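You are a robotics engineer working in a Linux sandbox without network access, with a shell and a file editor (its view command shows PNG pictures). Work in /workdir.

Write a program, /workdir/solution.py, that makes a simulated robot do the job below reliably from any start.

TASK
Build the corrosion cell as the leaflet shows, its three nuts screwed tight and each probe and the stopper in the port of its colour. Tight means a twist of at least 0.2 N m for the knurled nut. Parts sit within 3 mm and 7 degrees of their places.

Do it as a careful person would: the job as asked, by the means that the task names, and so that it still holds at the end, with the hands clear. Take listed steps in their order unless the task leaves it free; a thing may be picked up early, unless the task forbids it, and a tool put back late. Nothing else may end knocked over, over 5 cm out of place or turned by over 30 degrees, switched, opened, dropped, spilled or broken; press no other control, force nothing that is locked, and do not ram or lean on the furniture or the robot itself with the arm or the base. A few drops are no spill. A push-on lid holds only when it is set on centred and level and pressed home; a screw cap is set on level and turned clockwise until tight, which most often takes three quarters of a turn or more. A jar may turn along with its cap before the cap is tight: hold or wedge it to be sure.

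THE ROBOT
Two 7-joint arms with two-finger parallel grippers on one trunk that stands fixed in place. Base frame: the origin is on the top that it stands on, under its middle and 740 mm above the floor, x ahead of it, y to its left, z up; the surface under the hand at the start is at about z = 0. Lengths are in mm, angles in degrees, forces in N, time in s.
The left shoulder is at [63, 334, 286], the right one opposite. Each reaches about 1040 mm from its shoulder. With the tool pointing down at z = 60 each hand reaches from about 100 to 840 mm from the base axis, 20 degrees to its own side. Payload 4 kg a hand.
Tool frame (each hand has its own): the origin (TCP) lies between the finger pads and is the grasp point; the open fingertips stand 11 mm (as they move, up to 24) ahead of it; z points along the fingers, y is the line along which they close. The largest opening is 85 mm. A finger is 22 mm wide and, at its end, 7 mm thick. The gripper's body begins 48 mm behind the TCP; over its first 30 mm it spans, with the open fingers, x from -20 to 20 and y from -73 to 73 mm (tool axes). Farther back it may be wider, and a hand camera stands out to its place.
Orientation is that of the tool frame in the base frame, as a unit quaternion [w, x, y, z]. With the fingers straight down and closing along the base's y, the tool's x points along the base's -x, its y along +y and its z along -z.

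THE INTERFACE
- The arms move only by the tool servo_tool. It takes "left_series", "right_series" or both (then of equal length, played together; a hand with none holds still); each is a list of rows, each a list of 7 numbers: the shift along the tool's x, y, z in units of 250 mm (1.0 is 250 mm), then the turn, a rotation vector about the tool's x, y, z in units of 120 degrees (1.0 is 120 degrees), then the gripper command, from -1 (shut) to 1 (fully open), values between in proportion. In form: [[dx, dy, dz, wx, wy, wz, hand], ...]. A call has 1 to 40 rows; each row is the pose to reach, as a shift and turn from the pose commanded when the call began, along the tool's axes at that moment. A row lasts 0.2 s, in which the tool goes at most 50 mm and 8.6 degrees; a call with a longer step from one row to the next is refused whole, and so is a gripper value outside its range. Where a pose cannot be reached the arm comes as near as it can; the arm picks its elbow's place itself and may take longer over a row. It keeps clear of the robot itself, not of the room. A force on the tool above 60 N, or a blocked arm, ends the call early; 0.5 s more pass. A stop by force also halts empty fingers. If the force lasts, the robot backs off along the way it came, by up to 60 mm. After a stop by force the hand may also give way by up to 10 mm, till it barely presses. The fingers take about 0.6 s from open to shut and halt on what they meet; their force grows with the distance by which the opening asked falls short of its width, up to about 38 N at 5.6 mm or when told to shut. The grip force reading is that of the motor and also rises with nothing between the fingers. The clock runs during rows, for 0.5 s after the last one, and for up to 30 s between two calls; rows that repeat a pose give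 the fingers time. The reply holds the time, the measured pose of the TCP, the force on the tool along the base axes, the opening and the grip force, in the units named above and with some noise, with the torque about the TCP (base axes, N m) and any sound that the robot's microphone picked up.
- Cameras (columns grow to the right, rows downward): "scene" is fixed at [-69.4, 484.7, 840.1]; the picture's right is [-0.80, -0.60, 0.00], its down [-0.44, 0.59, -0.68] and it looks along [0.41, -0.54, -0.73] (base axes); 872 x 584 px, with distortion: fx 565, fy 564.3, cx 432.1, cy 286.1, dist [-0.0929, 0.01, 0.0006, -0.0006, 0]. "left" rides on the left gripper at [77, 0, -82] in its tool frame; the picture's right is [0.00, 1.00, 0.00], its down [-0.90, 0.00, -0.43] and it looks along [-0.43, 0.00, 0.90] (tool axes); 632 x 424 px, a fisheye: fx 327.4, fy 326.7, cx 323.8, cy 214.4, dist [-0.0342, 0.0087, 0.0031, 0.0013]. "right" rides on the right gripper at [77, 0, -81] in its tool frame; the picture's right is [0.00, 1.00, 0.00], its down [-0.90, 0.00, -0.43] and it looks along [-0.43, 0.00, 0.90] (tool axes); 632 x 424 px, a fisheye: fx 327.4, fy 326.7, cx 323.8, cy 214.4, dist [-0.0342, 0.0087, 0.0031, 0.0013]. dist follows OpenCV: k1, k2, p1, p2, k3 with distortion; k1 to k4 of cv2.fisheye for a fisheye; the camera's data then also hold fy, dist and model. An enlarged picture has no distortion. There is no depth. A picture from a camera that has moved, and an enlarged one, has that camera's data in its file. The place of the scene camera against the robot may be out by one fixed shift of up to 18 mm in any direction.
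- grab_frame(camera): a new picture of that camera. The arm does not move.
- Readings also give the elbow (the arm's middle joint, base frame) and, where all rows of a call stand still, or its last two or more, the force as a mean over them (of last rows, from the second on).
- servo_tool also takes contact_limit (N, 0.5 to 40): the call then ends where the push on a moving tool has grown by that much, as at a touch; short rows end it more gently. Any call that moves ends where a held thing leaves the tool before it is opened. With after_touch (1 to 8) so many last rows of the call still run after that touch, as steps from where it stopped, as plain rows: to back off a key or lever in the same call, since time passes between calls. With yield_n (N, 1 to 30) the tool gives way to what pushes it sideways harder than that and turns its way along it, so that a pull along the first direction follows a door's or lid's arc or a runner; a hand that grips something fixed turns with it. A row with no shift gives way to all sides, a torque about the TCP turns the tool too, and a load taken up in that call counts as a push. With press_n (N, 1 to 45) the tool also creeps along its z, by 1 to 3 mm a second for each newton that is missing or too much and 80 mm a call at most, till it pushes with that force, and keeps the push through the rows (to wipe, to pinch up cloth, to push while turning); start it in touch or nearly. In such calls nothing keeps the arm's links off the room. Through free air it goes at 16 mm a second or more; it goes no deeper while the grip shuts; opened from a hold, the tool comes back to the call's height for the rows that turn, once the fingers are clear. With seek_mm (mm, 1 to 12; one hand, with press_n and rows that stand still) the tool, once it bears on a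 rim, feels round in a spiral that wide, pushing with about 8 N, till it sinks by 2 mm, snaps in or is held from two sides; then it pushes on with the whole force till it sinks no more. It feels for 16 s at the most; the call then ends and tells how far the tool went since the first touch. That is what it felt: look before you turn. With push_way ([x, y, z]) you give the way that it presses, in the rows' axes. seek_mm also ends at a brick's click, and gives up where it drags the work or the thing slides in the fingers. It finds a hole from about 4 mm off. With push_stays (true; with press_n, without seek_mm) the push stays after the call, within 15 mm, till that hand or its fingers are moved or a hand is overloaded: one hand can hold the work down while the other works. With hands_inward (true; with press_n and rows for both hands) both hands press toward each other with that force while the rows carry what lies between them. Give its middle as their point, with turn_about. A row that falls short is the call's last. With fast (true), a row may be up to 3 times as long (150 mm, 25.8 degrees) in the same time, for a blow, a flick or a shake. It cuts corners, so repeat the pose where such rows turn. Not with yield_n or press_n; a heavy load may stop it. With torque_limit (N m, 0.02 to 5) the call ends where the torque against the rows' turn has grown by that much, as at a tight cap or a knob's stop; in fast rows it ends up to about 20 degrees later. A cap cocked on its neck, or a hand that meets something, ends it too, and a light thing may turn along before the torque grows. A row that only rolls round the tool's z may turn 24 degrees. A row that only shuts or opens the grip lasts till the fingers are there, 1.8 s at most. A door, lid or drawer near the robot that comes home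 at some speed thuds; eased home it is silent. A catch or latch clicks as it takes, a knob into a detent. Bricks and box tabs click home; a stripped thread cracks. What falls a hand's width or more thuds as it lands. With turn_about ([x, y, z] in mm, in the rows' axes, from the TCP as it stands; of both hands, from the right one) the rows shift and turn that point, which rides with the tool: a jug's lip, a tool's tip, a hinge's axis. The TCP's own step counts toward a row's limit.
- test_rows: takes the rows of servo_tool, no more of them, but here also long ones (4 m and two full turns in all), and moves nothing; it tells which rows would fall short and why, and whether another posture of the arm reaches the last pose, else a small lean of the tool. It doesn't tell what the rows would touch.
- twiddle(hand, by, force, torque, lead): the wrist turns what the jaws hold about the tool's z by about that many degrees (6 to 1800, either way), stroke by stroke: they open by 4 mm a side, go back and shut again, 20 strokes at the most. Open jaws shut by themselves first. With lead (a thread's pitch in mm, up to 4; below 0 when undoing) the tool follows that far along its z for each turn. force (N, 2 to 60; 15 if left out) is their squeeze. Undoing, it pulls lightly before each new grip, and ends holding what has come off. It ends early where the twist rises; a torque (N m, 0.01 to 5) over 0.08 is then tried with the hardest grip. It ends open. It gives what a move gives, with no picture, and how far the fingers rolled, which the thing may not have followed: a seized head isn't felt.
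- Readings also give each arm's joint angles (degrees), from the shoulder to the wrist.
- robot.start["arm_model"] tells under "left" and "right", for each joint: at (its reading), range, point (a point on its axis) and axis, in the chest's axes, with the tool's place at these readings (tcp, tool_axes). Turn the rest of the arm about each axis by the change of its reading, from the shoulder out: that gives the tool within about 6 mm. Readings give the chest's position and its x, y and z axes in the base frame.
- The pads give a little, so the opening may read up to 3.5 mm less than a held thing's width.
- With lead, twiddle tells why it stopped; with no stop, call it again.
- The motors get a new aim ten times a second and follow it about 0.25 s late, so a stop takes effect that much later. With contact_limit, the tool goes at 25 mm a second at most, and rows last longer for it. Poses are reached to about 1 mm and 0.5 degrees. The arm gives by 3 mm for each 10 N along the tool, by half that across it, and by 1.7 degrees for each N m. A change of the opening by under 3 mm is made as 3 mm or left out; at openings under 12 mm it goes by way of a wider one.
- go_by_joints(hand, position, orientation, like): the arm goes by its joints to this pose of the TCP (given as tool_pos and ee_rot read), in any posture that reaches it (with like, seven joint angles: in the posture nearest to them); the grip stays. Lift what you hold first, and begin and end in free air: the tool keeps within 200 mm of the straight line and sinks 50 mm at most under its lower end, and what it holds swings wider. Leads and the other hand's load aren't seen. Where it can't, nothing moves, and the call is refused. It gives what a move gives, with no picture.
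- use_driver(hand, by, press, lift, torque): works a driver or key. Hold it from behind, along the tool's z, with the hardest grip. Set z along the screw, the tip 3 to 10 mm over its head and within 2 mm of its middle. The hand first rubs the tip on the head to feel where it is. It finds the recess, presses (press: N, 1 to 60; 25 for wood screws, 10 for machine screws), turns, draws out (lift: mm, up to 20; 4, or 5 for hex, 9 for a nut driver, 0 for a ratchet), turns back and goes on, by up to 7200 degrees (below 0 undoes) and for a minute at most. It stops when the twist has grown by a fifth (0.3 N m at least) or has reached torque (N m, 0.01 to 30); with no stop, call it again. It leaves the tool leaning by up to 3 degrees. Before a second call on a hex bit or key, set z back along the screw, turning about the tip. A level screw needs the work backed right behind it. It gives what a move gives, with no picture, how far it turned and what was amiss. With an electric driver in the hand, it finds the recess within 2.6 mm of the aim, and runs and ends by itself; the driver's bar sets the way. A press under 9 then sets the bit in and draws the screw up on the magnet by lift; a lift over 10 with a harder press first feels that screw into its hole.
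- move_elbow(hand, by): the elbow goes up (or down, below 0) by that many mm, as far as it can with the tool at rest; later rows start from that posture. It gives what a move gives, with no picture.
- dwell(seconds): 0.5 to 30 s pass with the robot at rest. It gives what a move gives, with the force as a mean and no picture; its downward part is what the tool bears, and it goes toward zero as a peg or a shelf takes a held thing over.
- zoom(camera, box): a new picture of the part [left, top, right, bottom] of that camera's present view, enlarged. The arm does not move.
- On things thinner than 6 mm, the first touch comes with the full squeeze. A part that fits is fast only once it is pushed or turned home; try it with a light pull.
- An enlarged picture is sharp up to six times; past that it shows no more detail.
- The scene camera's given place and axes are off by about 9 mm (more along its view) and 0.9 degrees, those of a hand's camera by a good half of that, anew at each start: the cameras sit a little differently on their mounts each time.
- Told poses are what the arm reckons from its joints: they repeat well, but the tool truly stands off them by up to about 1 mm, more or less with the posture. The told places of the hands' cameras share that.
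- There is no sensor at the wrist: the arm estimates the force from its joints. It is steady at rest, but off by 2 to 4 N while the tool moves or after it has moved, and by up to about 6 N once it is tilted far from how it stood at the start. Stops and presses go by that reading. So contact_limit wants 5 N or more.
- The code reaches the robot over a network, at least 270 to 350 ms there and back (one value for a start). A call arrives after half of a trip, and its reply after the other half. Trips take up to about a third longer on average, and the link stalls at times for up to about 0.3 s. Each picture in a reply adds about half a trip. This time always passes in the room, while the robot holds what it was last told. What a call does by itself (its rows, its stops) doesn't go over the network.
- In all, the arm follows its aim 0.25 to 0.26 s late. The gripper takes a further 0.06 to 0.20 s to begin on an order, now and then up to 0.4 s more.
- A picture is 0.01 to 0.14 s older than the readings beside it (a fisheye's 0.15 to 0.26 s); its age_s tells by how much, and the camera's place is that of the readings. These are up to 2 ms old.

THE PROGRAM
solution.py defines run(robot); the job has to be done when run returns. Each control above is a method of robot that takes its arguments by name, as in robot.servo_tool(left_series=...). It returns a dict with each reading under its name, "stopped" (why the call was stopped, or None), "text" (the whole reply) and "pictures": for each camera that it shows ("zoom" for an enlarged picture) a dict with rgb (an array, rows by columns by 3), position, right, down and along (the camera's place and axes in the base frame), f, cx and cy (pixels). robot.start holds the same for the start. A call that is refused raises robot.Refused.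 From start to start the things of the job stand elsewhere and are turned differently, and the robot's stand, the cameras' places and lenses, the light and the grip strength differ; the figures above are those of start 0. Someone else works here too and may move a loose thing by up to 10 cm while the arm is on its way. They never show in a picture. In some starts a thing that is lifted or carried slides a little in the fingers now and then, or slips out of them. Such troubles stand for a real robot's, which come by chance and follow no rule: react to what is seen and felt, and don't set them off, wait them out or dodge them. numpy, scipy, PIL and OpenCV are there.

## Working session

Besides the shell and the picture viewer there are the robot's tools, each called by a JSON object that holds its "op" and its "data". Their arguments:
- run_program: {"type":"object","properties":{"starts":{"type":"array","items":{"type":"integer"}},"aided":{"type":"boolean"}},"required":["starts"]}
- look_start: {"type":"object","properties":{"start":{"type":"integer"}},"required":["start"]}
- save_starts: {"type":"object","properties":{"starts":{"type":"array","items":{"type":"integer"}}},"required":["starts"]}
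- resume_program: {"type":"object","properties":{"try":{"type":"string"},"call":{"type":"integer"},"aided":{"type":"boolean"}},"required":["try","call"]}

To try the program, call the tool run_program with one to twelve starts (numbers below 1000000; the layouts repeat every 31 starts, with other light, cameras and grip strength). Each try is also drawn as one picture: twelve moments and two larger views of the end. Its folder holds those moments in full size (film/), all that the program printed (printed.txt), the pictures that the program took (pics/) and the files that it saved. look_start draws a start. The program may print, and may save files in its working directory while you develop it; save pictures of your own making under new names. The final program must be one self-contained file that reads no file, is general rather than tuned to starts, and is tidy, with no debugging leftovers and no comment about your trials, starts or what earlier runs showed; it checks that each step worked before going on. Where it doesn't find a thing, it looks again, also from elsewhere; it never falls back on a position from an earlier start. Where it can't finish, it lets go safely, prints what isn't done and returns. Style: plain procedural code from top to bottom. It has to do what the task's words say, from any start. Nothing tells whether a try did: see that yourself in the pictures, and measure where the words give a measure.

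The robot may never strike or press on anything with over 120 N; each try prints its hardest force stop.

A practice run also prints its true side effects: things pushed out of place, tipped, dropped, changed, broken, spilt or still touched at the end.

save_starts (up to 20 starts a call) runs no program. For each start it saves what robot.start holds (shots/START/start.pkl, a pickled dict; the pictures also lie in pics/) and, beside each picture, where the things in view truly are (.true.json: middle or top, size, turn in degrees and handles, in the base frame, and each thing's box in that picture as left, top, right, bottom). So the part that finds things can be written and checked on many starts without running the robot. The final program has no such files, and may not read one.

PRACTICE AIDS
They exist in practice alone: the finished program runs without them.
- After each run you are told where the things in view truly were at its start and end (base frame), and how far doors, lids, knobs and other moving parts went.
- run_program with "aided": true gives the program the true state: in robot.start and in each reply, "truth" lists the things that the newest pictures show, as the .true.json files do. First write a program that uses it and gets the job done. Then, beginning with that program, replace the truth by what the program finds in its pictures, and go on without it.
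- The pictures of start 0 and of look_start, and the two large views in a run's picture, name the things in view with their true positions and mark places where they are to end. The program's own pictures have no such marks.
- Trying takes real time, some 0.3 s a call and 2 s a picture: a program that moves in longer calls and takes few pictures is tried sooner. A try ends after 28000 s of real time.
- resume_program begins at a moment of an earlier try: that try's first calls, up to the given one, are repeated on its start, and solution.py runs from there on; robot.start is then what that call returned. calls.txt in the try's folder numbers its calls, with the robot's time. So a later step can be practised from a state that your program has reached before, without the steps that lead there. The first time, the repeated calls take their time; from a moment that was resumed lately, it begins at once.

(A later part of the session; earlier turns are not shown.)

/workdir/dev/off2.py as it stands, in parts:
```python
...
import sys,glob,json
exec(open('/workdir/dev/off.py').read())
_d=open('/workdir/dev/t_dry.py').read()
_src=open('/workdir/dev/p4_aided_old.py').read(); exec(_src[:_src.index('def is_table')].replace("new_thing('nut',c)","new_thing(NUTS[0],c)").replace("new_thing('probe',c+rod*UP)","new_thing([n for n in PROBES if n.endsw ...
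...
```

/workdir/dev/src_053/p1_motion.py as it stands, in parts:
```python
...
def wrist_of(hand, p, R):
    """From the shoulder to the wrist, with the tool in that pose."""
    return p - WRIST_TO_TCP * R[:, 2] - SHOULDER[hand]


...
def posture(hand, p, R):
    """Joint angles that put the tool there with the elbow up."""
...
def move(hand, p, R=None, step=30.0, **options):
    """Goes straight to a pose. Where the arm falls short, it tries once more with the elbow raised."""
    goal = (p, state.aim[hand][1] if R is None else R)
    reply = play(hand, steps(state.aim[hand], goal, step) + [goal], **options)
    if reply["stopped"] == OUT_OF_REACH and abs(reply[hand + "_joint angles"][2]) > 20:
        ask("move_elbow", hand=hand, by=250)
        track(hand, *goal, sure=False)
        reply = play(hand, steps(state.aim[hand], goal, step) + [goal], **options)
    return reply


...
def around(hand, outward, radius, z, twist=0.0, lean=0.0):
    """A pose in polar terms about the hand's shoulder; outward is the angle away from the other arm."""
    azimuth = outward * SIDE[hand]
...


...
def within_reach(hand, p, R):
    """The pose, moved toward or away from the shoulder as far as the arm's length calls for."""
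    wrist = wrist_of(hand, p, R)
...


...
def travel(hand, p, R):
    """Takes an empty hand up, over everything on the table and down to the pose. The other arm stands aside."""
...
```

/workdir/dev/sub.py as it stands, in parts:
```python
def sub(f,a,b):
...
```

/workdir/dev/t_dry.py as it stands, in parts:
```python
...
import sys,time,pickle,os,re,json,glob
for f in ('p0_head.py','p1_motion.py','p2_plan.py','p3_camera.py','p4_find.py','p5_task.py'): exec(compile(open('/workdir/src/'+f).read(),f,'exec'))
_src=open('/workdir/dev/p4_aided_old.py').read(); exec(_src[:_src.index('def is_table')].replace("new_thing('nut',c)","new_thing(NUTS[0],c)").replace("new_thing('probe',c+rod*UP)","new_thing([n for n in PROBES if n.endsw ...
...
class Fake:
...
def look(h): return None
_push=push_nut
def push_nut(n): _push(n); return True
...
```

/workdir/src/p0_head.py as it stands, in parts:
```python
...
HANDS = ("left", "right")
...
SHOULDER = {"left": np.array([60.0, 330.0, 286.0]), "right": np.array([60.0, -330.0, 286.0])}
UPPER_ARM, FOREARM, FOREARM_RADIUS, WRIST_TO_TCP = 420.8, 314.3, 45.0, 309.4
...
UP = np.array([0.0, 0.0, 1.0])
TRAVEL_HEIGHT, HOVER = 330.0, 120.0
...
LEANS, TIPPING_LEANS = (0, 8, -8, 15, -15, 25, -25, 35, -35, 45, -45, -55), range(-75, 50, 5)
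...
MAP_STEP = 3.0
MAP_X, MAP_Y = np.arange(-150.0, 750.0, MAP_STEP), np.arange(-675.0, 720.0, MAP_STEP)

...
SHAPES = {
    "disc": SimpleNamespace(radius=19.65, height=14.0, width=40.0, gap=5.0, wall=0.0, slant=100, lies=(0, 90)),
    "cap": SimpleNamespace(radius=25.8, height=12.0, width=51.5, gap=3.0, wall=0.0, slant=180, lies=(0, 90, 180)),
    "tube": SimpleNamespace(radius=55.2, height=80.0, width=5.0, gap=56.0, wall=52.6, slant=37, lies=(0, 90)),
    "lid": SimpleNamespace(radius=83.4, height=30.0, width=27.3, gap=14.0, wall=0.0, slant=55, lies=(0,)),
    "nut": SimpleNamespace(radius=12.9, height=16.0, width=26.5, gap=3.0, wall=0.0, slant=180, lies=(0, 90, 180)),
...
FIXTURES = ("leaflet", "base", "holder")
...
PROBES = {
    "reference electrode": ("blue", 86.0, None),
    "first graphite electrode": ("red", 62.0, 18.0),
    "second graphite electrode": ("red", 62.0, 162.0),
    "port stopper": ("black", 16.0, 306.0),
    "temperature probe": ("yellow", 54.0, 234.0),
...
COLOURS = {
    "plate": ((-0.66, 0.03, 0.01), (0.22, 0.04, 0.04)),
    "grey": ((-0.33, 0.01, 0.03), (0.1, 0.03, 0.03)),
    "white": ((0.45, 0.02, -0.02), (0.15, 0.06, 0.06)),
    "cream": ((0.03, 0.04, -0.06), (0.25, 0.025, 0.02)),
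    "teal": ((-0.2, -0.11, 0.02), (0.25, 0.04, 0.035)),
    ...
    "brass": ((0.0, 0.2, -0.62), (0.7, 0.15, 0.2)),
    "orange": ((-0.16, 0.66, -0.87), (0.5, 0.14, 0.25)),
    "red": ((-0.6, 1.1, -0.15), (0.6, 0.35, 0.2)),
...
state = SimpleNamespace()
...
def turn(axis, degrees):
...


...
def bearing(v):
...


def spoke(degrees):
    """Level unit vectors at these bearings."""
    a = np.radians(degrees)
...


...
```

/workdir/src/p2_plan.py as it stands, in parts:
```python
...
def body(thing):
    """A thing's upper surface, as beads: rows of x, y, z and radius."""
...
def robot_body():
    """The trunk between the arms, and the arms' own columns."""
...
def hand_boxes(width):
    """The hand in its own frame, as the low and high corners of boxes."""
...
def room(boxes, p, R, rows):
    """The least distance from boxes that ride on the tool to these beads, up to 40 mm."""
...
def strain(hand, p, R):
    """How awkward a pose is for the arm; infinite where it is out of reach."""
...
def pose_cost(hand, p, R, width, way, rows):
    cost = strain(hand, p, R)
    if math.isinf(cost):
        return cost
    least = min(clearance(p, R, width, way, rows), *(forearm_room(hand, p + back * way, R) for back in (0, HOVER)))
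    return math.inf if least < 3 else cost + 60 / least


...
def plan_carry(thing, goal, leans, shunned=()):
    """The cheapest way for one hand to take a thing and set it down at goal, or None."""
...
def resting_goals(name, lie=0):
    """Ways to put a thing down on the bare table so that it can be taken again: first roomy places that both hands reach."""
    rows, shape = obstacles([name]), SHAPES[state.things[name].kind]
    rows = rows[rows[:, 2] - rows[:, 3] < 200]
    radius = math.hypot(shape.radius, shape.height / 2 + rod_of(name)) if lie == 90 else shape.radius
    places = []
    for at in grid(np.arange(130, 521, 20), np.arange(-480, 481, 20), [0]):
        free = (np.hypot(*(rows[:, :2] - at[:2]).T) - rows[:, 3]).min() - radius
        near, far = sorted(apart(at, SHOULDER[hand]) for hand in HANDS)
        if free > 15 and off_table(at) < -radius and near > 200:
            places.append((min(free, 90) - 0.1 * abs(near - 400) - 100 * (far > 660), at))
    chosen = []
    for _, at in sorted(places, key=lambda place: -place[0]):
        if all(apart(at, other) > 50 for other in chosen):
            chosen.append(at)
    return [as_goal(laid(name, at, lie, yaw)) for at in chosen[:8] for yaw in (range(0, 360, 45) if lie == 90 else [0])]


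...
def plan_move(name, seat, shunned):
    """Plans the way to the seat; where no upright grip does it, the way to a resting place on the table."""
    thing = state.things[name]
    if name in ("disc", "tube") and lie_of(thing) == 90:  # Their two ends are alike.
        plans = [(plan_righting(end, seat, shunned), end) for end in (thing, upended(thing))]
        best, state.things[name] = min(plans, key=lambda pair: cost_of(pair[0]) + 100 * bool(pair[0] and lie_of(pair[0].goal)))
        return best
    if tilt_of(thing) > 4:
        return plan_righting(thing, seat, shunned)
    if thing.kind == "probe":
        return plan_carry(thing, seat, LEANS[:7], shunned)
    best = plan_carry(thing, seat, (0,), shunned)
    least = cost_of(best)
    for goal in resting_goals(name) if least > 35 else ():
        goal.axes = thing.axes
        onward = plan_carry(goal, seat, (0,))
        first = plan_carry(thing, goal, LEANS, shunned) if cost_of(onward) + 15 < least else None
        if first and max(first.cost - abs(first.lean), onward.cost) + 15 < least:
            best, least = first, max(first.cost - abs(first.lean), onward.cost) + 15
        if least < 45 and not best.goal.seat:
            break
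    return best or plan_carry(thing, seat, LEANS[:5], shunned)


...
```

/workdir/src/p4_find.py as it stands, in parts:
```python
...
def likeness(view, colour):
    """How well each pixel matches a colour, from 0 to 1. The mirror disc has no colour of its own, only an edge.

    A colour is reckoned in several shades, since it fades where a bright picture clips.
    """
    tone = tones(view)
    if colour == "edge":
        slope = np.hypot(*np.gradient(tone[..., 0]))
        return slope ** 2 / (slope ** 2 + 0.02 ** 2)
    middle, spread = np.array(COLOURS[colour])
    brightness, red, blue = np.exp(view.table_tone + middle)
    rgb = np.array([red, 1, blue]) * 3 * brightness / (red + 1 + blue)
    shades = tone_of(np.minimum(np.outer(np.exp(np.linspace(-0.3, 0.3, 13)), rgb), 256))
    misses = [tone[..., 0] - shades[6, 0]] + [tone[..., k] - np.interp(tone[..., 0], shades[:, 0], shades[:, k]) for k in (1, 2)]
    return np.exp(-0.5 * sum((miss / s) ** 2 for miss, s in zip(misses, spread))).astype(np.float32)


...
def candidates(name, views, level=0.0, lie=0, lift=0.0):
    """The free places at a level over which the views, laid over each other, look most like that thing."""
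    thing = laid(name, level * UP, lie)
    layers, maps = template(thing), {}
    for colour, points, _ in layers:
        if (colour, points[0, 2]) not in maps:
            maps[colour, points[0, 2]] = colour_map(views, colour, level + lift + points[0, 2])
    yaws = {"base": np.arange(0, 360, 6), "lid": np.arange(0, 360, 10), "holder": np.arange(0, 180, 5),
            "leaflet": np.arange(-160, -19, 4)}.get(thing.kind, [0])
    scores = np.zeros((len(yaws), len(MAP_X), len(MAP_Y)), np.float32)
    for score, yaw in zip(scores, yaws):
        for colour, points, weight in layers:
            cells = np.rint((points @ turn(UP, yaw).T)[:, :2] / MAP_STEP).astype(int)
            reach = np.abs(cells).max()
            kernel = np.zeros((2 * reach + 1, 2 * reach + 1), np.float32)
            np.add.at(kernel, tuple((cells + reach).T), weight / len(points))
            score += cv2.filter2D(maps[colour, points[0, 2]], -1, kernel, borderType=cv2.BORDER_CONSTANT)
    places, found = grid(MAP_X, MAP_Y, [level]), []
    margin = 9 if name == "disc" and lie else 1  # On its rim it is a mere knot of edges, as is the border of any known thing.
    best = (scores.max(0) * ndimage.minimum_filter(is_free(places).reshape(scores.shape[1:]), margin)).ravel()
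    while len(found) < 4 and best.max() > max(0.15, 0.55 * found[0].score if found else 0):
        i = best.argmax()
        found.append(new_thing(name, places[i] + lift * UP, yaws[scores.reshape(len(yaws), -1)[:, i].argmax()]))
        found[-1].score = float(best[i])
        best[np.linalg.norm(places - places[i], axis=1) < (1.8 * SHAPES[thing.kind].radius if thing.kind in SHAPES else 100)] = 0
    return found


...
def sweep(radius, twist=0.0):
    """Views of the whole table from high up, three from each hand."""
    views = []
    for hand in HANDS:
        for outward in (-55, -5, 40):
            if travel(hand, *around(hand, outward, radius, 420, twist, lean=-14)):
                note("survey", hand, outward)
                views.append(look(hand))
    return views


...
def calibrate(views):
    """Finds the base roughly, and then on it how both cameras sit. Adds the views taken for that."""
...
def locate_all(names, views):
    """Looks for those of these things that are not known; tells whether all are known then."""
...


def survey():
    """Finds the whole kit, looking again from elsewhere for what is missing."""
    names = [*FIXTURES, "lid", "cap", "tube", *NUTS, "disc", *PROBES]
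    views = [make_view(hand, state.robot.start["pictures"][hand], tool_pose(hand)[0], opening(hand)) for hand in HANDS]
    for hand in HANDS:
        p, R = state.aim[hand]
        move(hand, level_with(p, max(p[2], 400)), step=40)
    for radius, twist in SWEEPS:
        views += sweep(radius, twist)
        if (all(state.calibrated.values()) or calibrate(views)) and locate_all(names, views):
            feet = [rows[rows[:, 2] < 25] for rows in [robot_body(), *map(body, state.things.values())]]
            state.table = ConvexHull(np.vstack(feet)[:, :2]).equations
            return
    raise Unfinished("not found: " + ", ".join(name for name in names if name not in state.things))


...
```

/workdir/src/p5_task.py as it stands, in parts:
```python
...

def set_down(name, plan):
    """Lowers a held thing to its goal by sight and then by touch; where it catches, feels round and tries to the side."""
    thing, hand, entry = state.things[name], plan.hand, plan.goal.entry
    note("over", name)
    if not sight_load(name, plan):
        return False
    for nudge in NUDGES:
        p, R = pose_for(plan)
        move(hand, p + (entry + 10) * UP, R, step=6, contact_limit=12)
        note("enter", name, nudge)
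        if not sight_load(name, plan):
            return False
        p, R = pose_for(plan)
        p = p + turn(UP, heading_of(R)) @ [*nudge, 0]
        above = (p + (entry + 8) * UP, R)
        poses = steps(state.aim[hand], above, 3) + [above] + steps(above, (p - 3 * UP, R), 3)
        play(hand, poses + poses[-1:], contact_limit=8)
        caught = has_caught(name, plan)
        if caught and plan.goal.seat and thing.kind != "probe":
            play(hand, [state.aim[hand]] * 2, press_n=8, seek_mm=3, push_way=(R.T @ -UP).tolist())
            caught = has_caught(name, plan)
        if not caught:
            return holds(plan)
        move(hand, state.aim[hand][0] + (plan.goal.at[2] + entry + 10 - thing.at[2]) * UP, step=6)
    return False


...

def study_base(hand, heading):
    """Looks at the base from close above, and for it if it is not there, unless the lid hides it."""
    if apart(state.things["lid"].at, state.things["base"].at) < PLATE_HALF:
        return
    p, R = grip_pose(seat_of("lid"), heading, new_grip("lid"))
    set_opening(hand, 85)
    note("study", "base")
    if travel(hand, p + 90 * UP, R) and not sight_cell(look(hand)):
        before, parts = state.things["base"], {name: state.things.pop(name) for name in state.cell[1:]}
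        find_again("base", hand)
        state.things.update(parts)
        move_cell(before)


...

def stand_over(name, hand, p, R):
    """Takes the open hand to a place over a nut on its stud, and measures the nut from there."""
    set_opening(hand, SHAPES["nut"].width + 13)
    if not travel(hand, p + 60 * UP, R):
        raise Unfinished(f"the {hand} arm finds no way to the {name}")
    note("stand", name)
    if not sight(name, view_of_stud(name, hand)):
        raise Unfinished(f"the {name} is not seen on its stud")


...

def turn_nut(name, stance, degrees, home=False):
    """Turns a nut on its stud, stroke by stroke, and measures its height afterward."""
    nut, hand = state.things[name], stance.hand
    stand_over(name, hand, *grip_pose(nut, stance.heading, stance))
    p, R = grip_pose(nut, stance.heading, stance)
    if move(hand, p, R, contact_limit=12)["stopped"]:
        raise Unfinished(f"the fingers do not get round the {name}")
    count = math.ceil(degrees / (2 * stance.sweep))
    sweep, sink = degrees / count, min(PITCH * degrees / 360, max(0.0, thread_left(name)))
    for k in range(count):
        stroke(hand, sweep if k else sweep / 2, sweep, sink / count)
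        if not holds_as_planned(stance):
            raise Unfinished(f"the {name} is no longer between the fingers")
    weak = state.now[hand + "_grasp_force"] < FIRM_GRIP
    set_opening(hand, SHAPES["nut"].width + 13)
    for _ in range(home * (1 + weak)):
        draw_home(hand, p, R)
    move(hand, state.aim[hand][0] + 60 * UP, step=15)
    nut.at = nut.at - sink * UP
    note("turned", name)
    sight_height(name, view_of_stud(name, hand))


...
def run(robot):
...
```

View /workdir/pics/m.png

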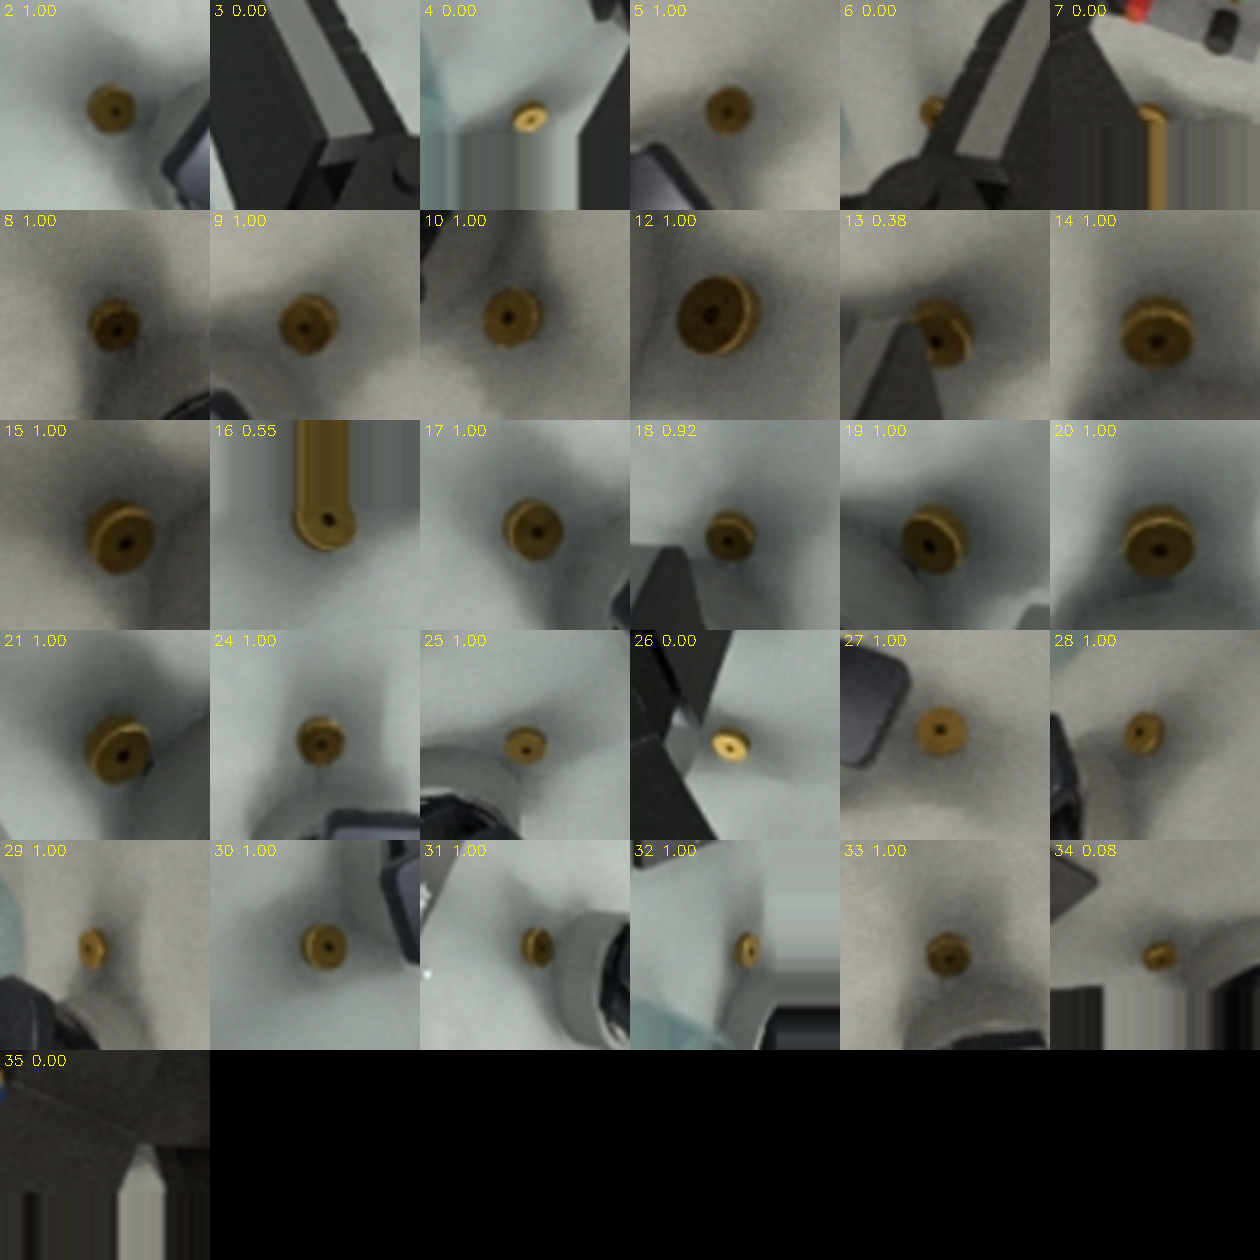

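```bash
cd /workdir && cat > /tmp/e.py <<'EOF'
import sys,re; sys.path.insert(0,'/workdir/dev')
from sub import *
sub('p0_head.py','MAP_X, MAP_Y = np.arange(-150.0, 750.0, MAP_STEP), np.arange(-675.0, 720.0, MAP_STEP)','MAP_X, MAP_Y = np.arange(-150.0, 930.0, MAP_STEP), np.arange(-720.0, 720.0, MAP_STEP)')
sub('p0_head.py','''    "orange": (''','''    "shaded brass": ((-1.3, 0.25, -0.85), (0.45, 0.1, 0.18)),
    "orange": (''')
sub('p4_find.py','''    return np.exp(-0.5 * sum((miss / s) ** 2 for miss, s in zip(misses, spread))).astype(np.float32)
''','''    match = np.exp(-0.5 * sum((miss / s) ** 2 for miss, s in zip(misses, spread))).astype(np.float32)
    return np.maximum(match, likeness(view, f"shaded {colour}")) if f"shaded {colour}" in COLOURS else match
''')
sub('p4_find.py','"leaflet": np.arange(-160, -19, 4)}','"leaflet": np.arange(0, 360, 4)}')
sub('p4_find.py','''    """Views of the whole table from high up, three from each hand."""
    views = []
    for hand in HANDS:
        for outward in (-55, -5, 40):
            if travel(hand, *around(hand, outward, radius, 420, twist, lean=-14)):''','''    """Views of all that is within reach from high up, four from each hand."""
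    views = []
    for hand in HANDS:
        for outward, further in ((-55, 0), (-25, 260), (-5, 0), (40, 0)):
            if travel(hand, *within_reach(hand, *around(hand, outward, radius + further, 420, twist, lean=-14))):''')
sub('p4_find.py','''        if (all(state.calibrated.values()) or calibrate(views)) and locate_all(names, views):''',
'''        if (all(state.calibrated.values()) or calibrate(views)) and locate_all(FIXTURES, views) and locate_all(names, views):''')
sub('p2_plan.py','np.arange(130, 521, 20)','np.arange(130, 601, 20)')
EOF
python3 /tmp/e.py; export OMP_NUM_THREADS=1; (V=1 timeout 500 python3 dev/off2.py 054_start22 054_start23 > /tmp/a.txt 2>&1 &  V=1 timeout 500 python3 dev/off2.py 054_start30 054_start27 > /tmp/b.txt 2>&1; wait); cut -c1-330 /tmp/a.txt /tmp/b.txt
```

```text
054_start22 36 [True, True]
   leaflet [637.57 206.77   0.  ] 0 0.53 0.54
   leaflet [535.52 212.76   0.  ] 0 0.41 0.35
   leaflet [428.77 265.58   0.  ] -89 0.33 0.27
   leaflet [426.43 393.22   0.  ] -89 0.33 0.32
   base [ 524.27 -132.47    0.  ] 77 0.86 0.96
   holder [707.06  47.03   0.  ] 2 0.59 0.80
   lid [277.38 252.21   0.  ] 13 0.94 0.99
   cap [194.53 119.25   0.  ] 0 0.70 0.96
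   tube [357.33  62.88   0.  ] 0 0.68 0.38
   first nut [ 698.09 -180.27    0.  ] 0 0.84 0.96
   first nut [752.05 151.22   0.  ] 0 0.70 0.90
   first nut [565.09  81.07   0.  ] 0 0.63 0.92
   second nut [752.05 151.22   0.  ] 0 0.70 0.90
   second nut [565.09  81.07   0.  ] 0 0.63 0.92
   third nut [565.09  81.07   0.  ] 0 0.63 0.92
   disc [265.48 -64.5    0.  ] 0 0.82 0.68
   reference electrode [706.46  73.02 100.  ] 0 0.53 0.75
   first graphite electrode [656.11  71.21 100.  ] 0 0.63 0.78
   first graphite electrode [757.91  22.32 100.  ] 0 0.62 0.84
   second graphite electrode [656.11  71.21 100.  ] 0 0.63 0.78
   second graphite electrode [758.36  22.49 100.  ] 0 0.62 0.85
   port stopper [657.72  19.15 100.  ] 0 0.45 0.77
   temperature probe [756.78  74.61 100.  ] 0 0.56 0.92
   gas tube [707.58  20.66 100.  ] 0 0.57 0.71
24 39s leafle:1.4/0.54 base:0.9/0.96 holder:1.5/0.80 lid:0.7/0.99 cap:3.3/0.96 tube:1.1/0.38 first :1.1/0.96 second:1.1/0.90 third :1.5/0.92 disc:1.6/0.68 refere:1.8/0.75 first :1.0/0.84 second:1.1/0.78 port s:0.7/0.77 temper:1.9/0.92 gas tu:0.9/0.71
054_start23 36 [True, True]
   leaflet [447.36 -94.9    0.  ] -90 0.65 0.74
   leaflet [ 447.57 -203.62    0.  ] -90 0.41 0.46
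   leaflet [446.45  11.96   0.  ] -90 0.39 0.37
   base [270.74  52.37   0.  ] -96 0.78 0.97
   holder [ 210.32 -242.88    0.  ] 118 0.52 0.83
   lid [431.42 251.     0.  ] 176 0.82 0.98
   cap [246.59 435.17   0.  ] 0 0.72 0.96
   tube [ 39.88 164.2    0.  ] 0 0.70 0.49
   first nut [ 335.47 -100.27    0.  ] 0 0.78 0.93
   first nut [ 380.53 -205.71    0.  ] 0 0.63 0.88
   first nut [78.65 17.31  0.  ] 0 0.49 0.80
   second nut [ 380.53 -205.71    0.  ] 0 0.63 0.88
   second nut [78.65 17.31  0.  ] 0 0.49 0.80
   third nut [78.65 17.31  0.  ] 0 0.49 0.80
   third nut [ 380.44 -205.35    0.  ] 0 0.39 0.89
   third nut [ 335.5  -100.27    0.  ] 0 0.32 0.93
   disc [156.81 430.55   0.  ] 0 0.74 0.88
   reference electrode [ 233.63 -231.12  100.  ] 0 0.50 0.65
   first graphite electrode [ 209.67 -186.91  100.  ] 0 0.66 0.73
   first graphite electrode [ 212.08 -296.75  100.  ] 0 0.51 0.66
   second graphite electrode [ 209.73 -187.12  100.  ] 0 0.66 0.64
   second graphite electrode [ 212.08 -296.75  100.  ] 0 0.51 0.66
   port stopper [ 163.02 -212.29  100.  ] 0 0.50 0.92
   temperature probe [ 257.82 -272.52  100.  ] 0 0.44 0.82
   gas tube [ 187.32 -256.14  100.  ] 0 0.61 0.66
24 43s leafle:2.9/0.74 base:0.8/0.97 holder:2.0/0.83 lid:1.5/0.98 cap:1.0/0.96 tube:0.2/0.49 first :1.4/0.93 second:1.8/0.88 third :0.8/0.80 disc:0.5/0.88 refere:3.1/0.65 first :2.9/0.73 second:1.1/0.66 port s:3.4/0.92 temper:1.0/0.82 gas tu:3.2/0.66
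054_start30 36 [True, True]
   leaflet [526.81 206.9    0.  ] 2 0.57 0.58
   leaflet [418.08 210.92   0.  ] 1 0.44 0.35
   base [ 462.38 -147.12    0.  ] 45 0.85 0.94
   holder [632.35  56.62   0.  ] 2 0.60 0.78
   lid [174.02 159.64   0.  ] -12 0.93 0.96
   cap [245.34 -20.32   0.  ] 0 0.78 0.96
   tube [ 182.77 -158.91    0.  ] 0 0.66 0.30
   first nut [ 639.84 -148.21    0.  ] 0 0.80 0.88
   first nut [725.8  157.76   0.  ] 0 0.74 0.85
   first nut [560.09 144.92   0.  ] 0 0.55 0.86
   second nut [725.8  157.76   0.  ] 0 0.74 0.85
   second nut [560.09 144.92   0.  ] 0 0.55 0.86
   third nut [560.09 144.92   0.  ] 0 0.55 0.86
   third nut [725.82 157.71   0.  ] 0 0.36 0.87
   third nut [ 639.86 -148.23    0.  ] 0 0.32 0.87
   disc [ 33.28 120.15   0.  ] 0 0.68 0.79
   reference electrode [631.73  82.53 100.  ] 0 0.52 0.85
   first graphite electrode [682.94  31.78 100.  ] 0 0.61 0.80
   first graphite electrode [581.63  81.16 100.  ] 0 0.61 0.91
   second graphite electrode [682.94  31.78 100.  ] 0 0.61 0.80
   second graphite electrode [581.72  81.22 100.  ] 0 0.55 0.86
   port stopper [582.85  29.01 100.  ] 0 0.50 0.84
   temperature probe [681.72  83.83 100.  ] 0 0.64 0.84
   gas tube [632.85  30.37 100.  ] 0 0.59 0.76
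24 40s leafle:0.7/0.58 base:1.2/0.94 holder:0.5/0.78 lid:1.1/0.96 cap:1.5/0.96 tube:1.5/0.30 first :1.5/0.88 second:1.5/0.85 third :0.1/0.86 disc:1.9/0.79 refere:0.9/0.85 first :1.0/0.91 second:1.5/0.80 port s:1.3/0.84 temper:1.4/0.84 gas tu:1.1/0.76
054_start27 36 [True, True]
   leaflet [407.98 -27.07   0.  ] -89 0.73 0.50
   leaflet [407.97  80.61   0.  ] -90 0.50 0.41
   leaflet [ 415.83 -133.73    0.  ] -90 0.43 0.40
   base [263.04  97.23   0.  ] -16 0.74 0.93
   holder [ 289.98 -130.17    0.  ] 74 0.66 0.66
   lid [387.68 376.41   0.  ] -146 0.94 0.98
   cap [168.56 357.77   0.  ] 0 0.79 0.96
   tube [ 49.38 170.37   0.  ] 0 0.77 0.48
   first nut [118.62 -78.24   0.  ] 0 0.74 0.88
   first nut [  56.39 -242.5     0.  ] 0 0.55 0.75
   first nut [75.28 45.65  0.  ] 0 0.54 0.89
   second nut [  56.39 -242.5     0.  ] 0 0.55 0.75
   second nut [75.28 45.65  0.  ] 0 0.54 0.89
   second nut [118.83 -78.19   0.  ] 0 0.35 0.91
   third nut [  56.39 -242.5     0.  ] 0 0.55 0.75
   third nut [118.83 -78.19   0.  ] 0 0.35 0.91
   disc [158.93 526.36   0.  ] 0 0.74 0.82
   disc [  94.23 -695.38    0.  ] 0 0.52 0.37
   disc [ 170.12 -696.16    0.  ] 0 0.46 0.17
   reference electrode [ 315.89 -138.23  100.  ] 0 0.55 0.78
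   first graphite electrode [ 251.83 -171.36  100.  ] 0 0.64 0.78
   first graphite electrode [329.22 -89.49 100.  ] 0 0.60 0.88
   second graphite electrode [ 251.83 -171.36  100.  ] 0 0.64 0.78
   second graphite electrode [329.36 -89.6  100.  ] 0 0.60 0.84
   port stopper [279.02 -75.58 100.  ] 0 0.46 0.80
   temperature probe [ 301.89 -185.26  100.  ] 0 0.60 0.78
   gas tube [ 265.86 -123.96  100.  ] 0 0.60 0.82
24 44s leafle:2.1/0.50 base:1.2/0.93 holder:2.0/0.66 lid:1.7/0.98 cap:1.6/0.96 tube:1.7/0.48 first :2.4/0.88 second:1.8/0.89 third :1.7/0.75 disc:1.2/0.82 refere:1.7/0.78 first :1.7/0.88 second:1.2/0.78 port s:1.1/0.80 temper:2.1/0.78 gas tu:1.5/0.82
```

```bash
cd /workdir && python3 - <<'EOF'
import sys; sys.path.insert(0,'/workdir/dev')
from sub import *
sub('p0_head.py','np.arange(-720.0, 720.0, MAP_STEP)','np.arange(-675.0, 720.0, MAP_STEP)')
EOF
cat > dev/t_end.py <<'EOF'
# dry runs on layouts turned so that the robot stands at the table's end; checks hand and arm against the leaflet and holder
import sys; ARGS=sys.argv[1:]; __name__='x'
exec(open('/workdir/dev/t_dry.py').read())
_tt=truth_things; MIN={}
def layout(s,seed):
    T=_tt(s)
    if seed==0: return T
    rng=np.random.default_rng(s*100+seed); Rz=turn(UP,90 if seed>0 and seed<50 else -90); lf=T['leaflet']; sgn=Rz[1,0]
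    goal=np.array([rng.choice([524,580,637])+rng.uniform(-30,30) if sgn>0 else rng.uniform(380,480),206*sgn,0]); o=lf.at.copy()
    for t in T.values(): t.at=Rz@(t.at-o)+goal; t.axes=Rz@t.axes
    if np.hypot(*T['holder'].at[:2])>740 or np.hypot(*T['base'].at[:2])>700 or T['holder'].at[0]<170: return None
    for n,t in T.items():
        if t.kind in('probe','base','holder','leaflet'): continue
        for k in range(500):
            rows=np.vstack([robot_body()]+[body(u) for m,u in T.items() if m!=n]); rows=rows[rows[:,2]-rows[:,3]<60]
            free=(np.hypot(*(rows[:,:2]-t.at[:2]).T)-rows[:,3]).min()-SHAPES[t.kind].radius
            if free>25 and np.hypot(*t.at[:2])<790 and t.at[0]>20 and t.at[1]*sgn>-260 and t.at[1]*sgn<300 and (t.at[1]*sgn<170 or t.at[0]<goal[0]-260): break
            t.at=np.array([rng.uniform(30,330) if t.kind!='nut' else rng.uniform(450,780),rng.uniform(-250,280)*sgn,0])
    return T
def check(h,p,R,w):
    if not state.things or 'leaflet' not in state.things: return
    f=sys._getframe(); names=[]
    while f: names.append(f.f_code.co_name); f=f.f_back
    who=[n for n in names if n in('take','carry','set_down','let_go','travel','rise','stand_over','push_nut','turn_nut','study_base','park')][:2]
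    lf=body(state.things['leaflet']); wrist=wrist_of(h,p,R); elbow=turn(spoke(bearing(wrist)+90),posture(h,p,R)[1])@(UPPER_ARM*UP)
    arm=SHOULDER[h]+np.vstack([np.linspace(0*elbow,elbow,10),np.linspace(elbow,wrist,10)])
    for key,d in (('arm',np.linalg.norm(arm[:,None]-lf[::3,:3],axis=2).min()-48),('hand-leaf',room(hand_boxes(w),p,R,lf)),('hand-holder',room(hand_boxes(w),p,R,body(state.things['holder'])) if CUR[0] not in PROBES else 40)):
        if d<MIN.get(key,(39,))[0]: MIN[key]=(round(d),CUR[0],*who)
class Fake2(Fake):
    def servo_tool(s,left_series=None,right_series=None,**k):
        h='left' if left_series else 'right'; p,R=s.pose[h]
        for r in np.array(left_series or right_series)[::1]: check(h,p+R@r[:3]*250,R@turn(r[3:6],120),min(85,s.w[h]))
        return Fake.servo_tool(s,left_series,right_series,**k)
    def reply(s):
        r=Fake.reply(s); r.update({h+'_joint angles':[0]*7 for h in HANDS}); return r
for a in ARGS:
    s,seed=map(int,a.split(':')); T=layout(s,seed)
    if T is None: print(a,'skip'); continue
    truth_things=lambda S:T; S=s; L=[]; W=set(); MIN={}; t0=time.time(); r=Fake2(); CUR[0]='disc'
    start={n:t.at[:2].round().astype(int).tolist() for n,t in T.items() if t.kind!='probe'}
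    try: run(r)
    except AssertionError as e: print('ASSERT',str(e)[:300])
    print(a,'%.0fs'%(time.time()-t0),'base',start['base'],'holder',start['holder'],'|'.join(L),sorted(W)[:4] or '',MIN,flush=True)
    if len(state.cell)<14: print('   FAILED',start)
EOF
export OMP_NUM_THREADS=1; (timeout 280 python3 dev/t_end.py 22:0 30:0 0:1 1:1 2:1 3:1 4:1 5:1 6:1 7:1 8:1 9:1 10:1 11:1 > /tmp/a.txt 2>&1 &  timeout 280 python3 dev/t_end.py 12:1 13:1 14:1 15:1 16:1 17:1 18:1 19:1 20:1 21:1 23:1 24:1 25:1 26:1 27:1 28:1 29:1 > /tmp/b.txt 2>&1; wait); cut -c1-620 /tmp/a.txt /tmp/b.txt
```

```text
22:0 8s base [525, -133] holder [706, 46] <first n l -8 -60 27>|<referen l -8 -30 22>|<first g l -8 -50 18>|<second  r -25 20 46>|<port st r -8 20 27>|<tempera r -25 30 49>|<gas tub l -15 -30 28>  {'hand-holder': (9, 'second nut', 'take'), 'hand-leaf': (25, 'first nut', 'take')}
30:0 7s base [462, -146] holder [632, 57] <second  l -8 -40 28>|<tempera l -8 -30 28>  {'hand-holder': (5, 'third nut', 'take'), 'hand-leaf': (16, 'first nut', 'take')}
0:1 skip
1:1 8s base [438, 22] holder [693, 14] <referen l -8 -10 20>|<first g l -8 -40 19>|<second  r -25 30 42>|<port st r -8 30 23>|<tempera l -8 -20 34>|<gas tub l -15 -30 29>  {'hand-leaf': (19, 'second nut', 'take')}
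2:1 10s base [416, -98] holder [635, -8] <cap r 8 0 17>|<second  r -8 10 22>|<tempera r -15 30 27>  {'hand-holder': (6, 'third nut', 'take'), 'hand-leaf': (23, 'second nut', 'take')}
3:1 8s base [418, -4] holder [640, -12] <cap l 15 130 27>|<second  r -8 40 28>|<tempera r -15 30 30>  {'hand-leaf': (27, 'second nut', 'take'), 'hand-holder': (35, 'second nut', 'turn_nut')}
4:1 7s base [421, 29] holder [665, -19] <cap r 8 -140 16>|<second  r -15 20 36>|second  c4.2 z277 b-140|<tempera l -15 -30 33>|<gas tub r -8 30 21> [('play', 730, 0, 100, 0), ('play', 730, 0, 110, 0)] {'hand-holder': (9, 'third nut', 'take'), 'hand-leaf': (30, 'first nut', 'take')}
5:1 8s base [473, 3] holder [673, 28] <second  l -15 -10 36>|<port st r -8 10 21>|<tempera l -15 -30 34>|<gas tub l -8 -30 25>  {'hand-holder': (19, 'third nut', 'take'), 'hand-leaf': (14, 'second nut', 'take')}
6:1 7s base [411, -52] holder [648, 6] <second  r -8 20 30>|<tempera l -8 -10 32>|<gas tub r -8 30 22> [('play', 730, 0, 90, -20)] {'hand-leaf': (12, 'first nut', 'take'), 'hand-holder': (17, 'third nut', 'take')}
7:1 7s base [341, 55] holder [632, 17] <second  l -8 -30 31>|<tempera l -8 -30 24>|<gas tub r -8 30 21>  {'hand-leaf': (5, 'cap', 'take'), 'hand-holder': (18, 'first nut', 'take')}
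8:1 8s base [450, 33] holder [649, 98] <disc l 15 -80 25>|<second  l -8 -10 27>|<tempera l -8 0 25>  {'hand-holder': (31, 'disc', 'set_down')}
9:1 skip
10:1 skip
11:1 8s base [261, -59] holder [486, -19] tube c4.9 z220 b0  {'hand-holder': (32, 'second nut', 'turn_nut')}
12:1 skip
13:1 7s base [437, 76] holder [652, 86] <second  l -8 -20 30>|<tempera l -8 0 28>  {'hand-holder': (31, 'third nut', 'turn_nut')}
14:1 skip
15:1 skip
16:1 7s base [451, -3] holder [650, 43] <second  l -15 -10 30>|<tempera l -8 0 29>|<gas tub l -8 -30 19>  {'hand-holder': (17, 'third nut', 'take'), 'hand-leaf': (13, 'first nut', 'take')}
17:1 7s base [445, 23] holder [687, 34] <cap r 15 80 23>|<second  l -15 -30 38>|<port st r -8 20 23>|<tempera l -15 -30 32>|<gas tub l -15 -30 28> [('play', 730, 0, 100, 10)] {'hand-holder': (32, 'third nut', 'take')}
18:1 skip
19:1 8s base [413, -83] holder [571, 125] <cap r 8 90 22>|lid c5.4 z209 b-140  {'hand-leaf': (38, 'second nut', 'take'), 'hand-holder': (39, 'second nut', 'take')}
20:1 8s base [382, -72] holder [616, 32] <second  l -8 -10 25>  {'hand-holder': (31, 'third nut', 'take')}
21:1 skip
23:1 skip
24:1 7s base [463, -7] holder [712, 79] <referen l -8 -20 20>|<second  l -15 -10 40>|<port st l -8 -20 24>|<tempera l -15 -30 38>|<gas tub l -15 -20 26>  {'hand-leaf': (24, 'third nut', 'take')}
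25:1 skip
26:1 6s base [477, -46] holder [644, 132] <tempera l -8 10 22>  {'hand-holder': (31, 'third nut', 'take')}
27:1 6s base [487, 62] holder [715, 90] <referen l -8 -20 22>|<second  l -15 -20 39>|<tempera l 15 -160 44>|<gas tub l -8 -20 25> [('play', 730, 10, 90, 140)] {}
28:1 8s base [398, -81] holder [660, -45] <second  r -8 20 34>|<tempera l -15 -30 32>  {'hand-holder': (18, 'third nut', 'take')}
29:1 8s base [555, -133] holder [687, 60] <third n r -15 40 30>|<referen l -8 -40 23>|<first g l -8 -70 25>|<second  r -15 20 46>|<port st l -8 -10 19>|<tempera l -15 0 35>|<gas tub r -15 30 31> [('play', 730, 0, 90, -10)] {'hand-holder': (21, 'third nut', 'take')}
```

```bash
cd /workdir && cat > /tmp/e.py <<'EOF'
import sys,re; sys.path.insert(0,'/workdir/dev')
from sub import *
sub('p2_plan.py','''    cost = strain(hand, p, R)
    if math.isinf(cost):
        return cost
''','''    cost, stretch = strain(hand, p, R), np.linalg.norm(wrist_of(hand, p + HOVER * way, R))
    if math.isinf(cost) or stretch > 718:
        return math.inf
''')
sub('p2_plan.py','''    return math.inf if least < 3 else cost + 60 / least''','''    return math.inf if least < 3 else cost + 60 / least + max(0, stretch - 690) / 3''')
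sub('p2_plan.py','''        return plan_carry(thing, seat, LEANS[:7], shunned)''','''        return plan_carry(thing, seat, LEANS[:9], shunned)''')
EOF
python3 /tmp/e.py; export OMP_NUM_THREADS=1; (timeout 400 python3 dev/t_end.py 22:0 30:0 4:1 6:1 17:1 27:1 29:1 24:1 0:51 1:51 2:51 3:51 5:51 7:51 > /tmp/a.txt 2>&1 &  timeout 400 python3 dev/t_end.py 1:0 2:0 3:0 5:0 8:0 9:0 10:0 12:0 13:0 14:0 16:0 17:0 18:0 19:0 20:0 21:0 24:0 25:0 26:0 27:0 28:0 29:0 > /tmp/b.txt 2>&1; wait); cut -c1-520 /tmp/a.txt /tmp/b.txt
```

```text
22:0 8s base [525, -133] holder [706, 46] <first n l -15 -50 27>|<referen l -8 -30 27>|<first g l -8 -50 18>|<second  r -25 20 46>|<port st r -8 30 31>|<tempera r -35 30 52>|<gas tub l -15 -30 28>  {'hand-holder': (9, 'second nut', 'take'), 'hand-leaf': (16, 'first nut', 'take')}
30:0 9s base [462, -146] holder [632, 57] <first n l -8 -70 21>|<second  l -15 -10 29>|<tempera l -8 -30 28>|<gas tub l -8 -30 17>  {'hand-holder': (5, 'third nut', 'take'), 'hand-leaf': (32, 'first nut', 'take')}
4:1 8s base [421, 29] holder [665, -19] <cap r 8 -140 16>|<referen l -8 -20 18>|<second  r -15 20 37>|second  c4.2 z277 b-140|<tempera l -15 -30 33>|<gas tub r -8 30 21>  {'hand-holder': (9, 'third nut', 'take'), 'hand-leaf': (30, 'first nut', 'take')}
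6:1 6s base [411, -52] holder [648, 6] <referen l -8 -20 17>|<second  r 15 170 34>|<tempera l -15 -10 32>|<gas tub r -8 30 22>  {'hand-leaf': (12, 'first nut', 'take'), 'hand-holder': (17, 'third nut', 'take')}
17:1 7s base [445, 23] holder [687, 34] <cap r 15 80 23>|<referen l -8 -20 17>|<second  l -25 0 42>|<port st r -8 20 23>|<tempera l -15 -30 32>|<gas tub l -15 -30 28>  {'hand-holder': (32, 'third nut', 'take')}
27:1 7s base [487, 62] holder [715, 90] <first n r -8 10 15>|<referen l -8 -20 27>|<first g l -8 -60 20>|<second  l -25 -20 41>|<port st l -8 -20 22>|<tempera l -25 0 50>|<gas tub l -15 -20 24>  {}
29:1 8s base [555, -133] holder [687, 60] <third n r -15 40 30>|<referen l -8 -40 26>|<first g l -8 -70 27>|<second  r -25 10 58>|second  c4.2 z278 b-140|<port st l -8 -10 19>|<tempera l -15 -10 36>|<gas tub r -15 30 31>  {'hand-holder': (21, 'third nut', 'take')}
24:1 6s base [463, -7] holder [712, 79] <referen l -8 -20 22>|<first g l -8 -60 20>|<second  l -25 -10 42>|<port st l -8 -20 24>|<tempera l -25 -40 40>|<gas tub l -15 -20 26>  {'hand-leaf': (24, 'third nut', 'take')}
0:51 8s base [564, -19] holder [326, -86] <lid r -15 20 32>  {'hand-holder': (22, 'second nut', 'take')}
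1:51 8s base [507, -22] holder [252, -14]   {'hand-holder': (21, 'disc', 'take'), 'hand-leaf': (24, 'second nut', 'take')}
2:51 7s base [545, 98] holder [326, 8]   {'hand-holder': (22, 'second nut', 'take'), 'hand-leaf': (16, 'second nut', 'take')}
3:51 8s base [533, 4] holder [311, 12] lid c4.8 z209 b0 late  {'hand-leaf': (26, 'second nut', 'take'), 'hand-holder': (35, 'second nut', 'turn_nut')}
Stopped: no hand can turn the first nut. Not done: nuts, reference electrode, first graphite electrode, second graphite electrode, port stopper, temperature probe, gas tube.
5:51 11s base [648, -3] holder [448, -28] <lid r -8 -160 61>|<first n l -15 -40 31>  {'hand-holder': (20, 'third nut', 'take')}
   FAILED {'base': [648, -3], 'disc': [96, -164], 'cap': [180, 32], 'tube': [705, 250], 'lid': [278, 196], 'first nut': [334, 74], 'second nut': [593, -149], 'third nut': [497, 99], 'holder': [448, -28], 'leaflet': [476, -206]}
Stopped: no hand can turn the second nut. Not done: nuts, reference electrode, first graphite electrode, second graphite electrode, port stopper, temperature probe, gas tube.
7:51 8s base [604, -55] holder [313, -17] <lid l 8 -80 21>|<second  l -8 -70 20>  {'hand-holder': (29, 'first nut', 'take'), 'hand-leaf': (25, 'first nut', 'take')}
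   FAILED {'base': [604, -55], 'disc': [149, 118], 'cap': [255, 232], 'tube': [569, 227], 'lid': [133, -95], 'first nut': [395, -152], 'second nut': [423, 112], 'third nut': [303, 157], 'holder': [313, -17], 'leaflet': [394, -206]}
1:0 12s base [324, 163] holder [315, -92] <cap l 15 80 24>|cap c6.4 z162 b0|<third n l 15 0 22>  {'hand-holder': (21, 'third nut', 'take'), 'hand-leaf': (10, 'second nut', 'take')}
2:0 10s base [203, 45] holder [294, -174] <disc r -15 120 26>|<cap l 8 0 17>|<third n l 8 -100 14>  {'hand-holder': (22, 'second nut', 'take'), 'hand-leaf': (16, 'second nut', 'take')}
3:0 9s base [295, -236] holder [286, -458] <third n l 8 30 18>|<first n r 25 -70 35>|<port st r 8 -50 26>  {'hand-leaf': (29, 'second nut', 'take'), 'hand-holder': (35, 'first nut', 'turn_nut')}
5:0 7s base [296, 93] holder [321, -107] <cap l 8 40 16>  {'hand-holder': (14, 'first nut', 'take'), 'hand-leaf': (15, 'second nut', 'take')}
8:0 8s base [298, -13] holder [363, -212] disc c11.3 z153 b-70 late  {'hand-holder': (11, 'second nut', 'take'), 'hand-leaf': (11, 'second nut', 'take')}
9:0 6s base [283, -1] holder [358, -267]   {'hand-holder': (9, 'third nut', 'take'), 'hand-leaf': (20, 'second nut', 'take')}
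10:0 8s base [279, -41] holder [242, -280] <disc r 8 -140 16>|<second  r 8 -20 28>|<tempera r 8 0 19>  {'hand-holder': (31, 'disc', 'take'), 'hand-leaf': (19, 'third nut', 'take')}
12:0 12s base [306, -40] holder [279, -277] <first n l 25 -20 38>|<second  r 8 -30 25>  {'hand-leaf': (37, 'lid', 'take'), 'hand-holder': (9, 'third nut', 'take')}
13:0 8s base [376, 10] holder [386, -205] <second  l 8 40 18>  {'hand-holder': (29, 'first nut', 'turn_nut')}
14:0 19s base [277, -112] holder [337, -397] <third n l 8 0 15>|<second  l -8 -140 39>  {'hand-leaf': (14, 'first nut', 'take'), 'hand-holder': (5, 'second nut', 'take')}
16:0 8s base [299, 10] holder [345, -189] <cap l 15 40 27>  {'hand-holder': (19, 'first nut', 'take'), 'hand-leaf': (13, 'third nut', 'take')}
17:0 9s base [308, 95] holder [319, -147] <disc l 8 40 21>|<first n l 8 -20 21>  {'hand-holder': (32, 'third nut', 'take')}
18:0 9s base [338, -136] holder [480, -310] <disc r 15 10 24>|<cap l 15 -110 29>  {'hand-holder': (9, 'third nut', 'take'), 'hand-leaf': (12, 'third nut', 'take')}
19:0 7s base [208, -33] holder [416, -191] <cap l 8 10 19>  {'hand-leaf': (36, 'second nut', 'take'), 'hand-holder': (35, 'second nut', 'take')}
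20:0 7s base [229, 63] holder [332, -171] <disc r 15 -20 43>  {'hand-leaf': (37, 'disc', 'set_down'), 'hand-holder': (20, 'third nut', 'take')}
21:0 6s base [186, -111] holder [395, -282]   {'hand-leaf': (17, 'second nut', 'take'), 'hand-holder': (19, 'first nut', 'take')}
24:0 11s base [229, 24] holder [315, -225] <disc r 8 -160 16>|<cap l 15 40 25>|<first n l 15 -80 23>  {'hand-leaf': (27, 'third nut', 'take')}
25:0 10s base [345, -38] holder [351, -240] second  c4.3 z198 b-70|<first n l 15 0 22>  {'hand-holder': (12, 'second nut', 'take')}
26:0 7s base [241, 55] holder [419, -112] tube c5.0 z220 b0 late  {'hand-holder': (35, 'third nut', 'take')}
27:0 13s base [264, 98] holder [292, -130] <disc l 8 60 21>|<cap r 15 -30 32>|<first n l 15 120 36>|<second  r 25 60 36>  {'hand-holder': (16, 'cap', 'take'), 'hand-leaf': (18, 'second nut', 'let_go')}
28:0 7s base [186, 5] holder [222, -257] <cap r 15 -30 37>|<second  l 8 60 28>|<tempera l -8 -60 22>  {'hand-holder': (20, 'third nut', 'take')}
29:0 7s base [172, -57] holder [365, -189] disc c4.0 z168 b140  {'hand-holder': (9, 'first nut', 'take')}
```

```bash
cd /workdir && cat > /tmp/e.py <<'EOF'
import sys,re; sys.path.insert(0,'/workdir/dev')
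from sub import *
sub('p2_plan.py','''    cost, stretch = strain(hand, p, R), np.linalg.norm(wrist_of(hand, p + HOVER * way, R))
    if math.isinf(cost) or stretch > 718:
        return math.inf
''','''    cost, stretch = strain(hand, p, R), np.linalg.norm(wrist_of(hand, p + HOVER * way, R))
    if math.isinf(cost):
        return cost
    cost += max(0, stretch - 690) / 3 + 200 * (stretch > 718)
''')
sub('p2_plan.py','''cost + 60 / least + max(0, stretch - 690) / 3''','''cost + 60 / least''')
EOF
python3 /tmp/e.py; export OMP_NUM_THREADS=1; (timeout 400 python3 dev/t_end.py 22:0 30:0 5:51 7:51 > /tmp/a.txt 2>&1 &  timeout 400 python3 dev/t_end.py 23:0 > /tmp/b.txt 2>&1; wait); cut -c1-420 /tmp/a.txt /tmp/b.txt; ./build.sh dev; python3 dev/lint.py | grep -v "unused local"; cp -r src dev/src_055
```

```text
22:0 8s base [525, -133] holder [706, 46] <first n l -15 -50 27>|<referen l -8 -30 27>|<first g l -8 -50 18>|<second  r -25 20 46>|<port st r -8 30 31>|<tempera r -35 30 52>|<gas tub l -15 -30 28>  {'hand-holder': (9, 'second nut', 'take'), 'hand-leaf': (16, 'first nut', 'take')}
30:0 9s base [462, -146] holder [632, 57] <first n l -8 -70 21>|<second  l -15 -10 29>|<tempera l -8 -30 28>|<gas tub l -8 -30 17>  {'hand-holder': (5, 'third nut', 'take'), 'hand-leaf': (32, 'first nut', 'take')}
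Stopped: no hand can turn the first nut. Not done: nuts, reference electrode, first graphite electrode, second graphite electrode, port stopper, temperature probe, gas tube.
5:51 10s base [648, -3] holder [448, -28] <lid r 0 160 231>|<first n l -15 -40 31>  {'hand-holder': (20, 'third nut', 'take')}
   FAILED {'base': [648, -3], 'disc': [96, -164], 'cap': [180, 32], 'tube': [705, 250], 'lid': [278, 196], 'first nut': [334, 74], 'second nut': [593, -149], 'third nut': [497, 99], 'holder': [448, -28], 'leaflet': [476, -206]}
7:51 12s base [604, -55] holder [313, -17] <lid l 8 -80 21>|<second  r 0 20 233>|<port st r -8 20 23> [('play', 730, 0, 100, 0)] {'hand-holder': (24, 'second nut', 'take'), 'hand-leaf': (25, 'first nut', 'take')}
23:0 67s base [270, 52] holder [211, -241] <disc l 25 40 35>|<cap l 15 30 23>|<third n r -25 -180 66>|<second  l -8 -100 21>  {'hand-leaf': (28, 'first nut', 'take')}
2034 solution.py
unused globals []
```

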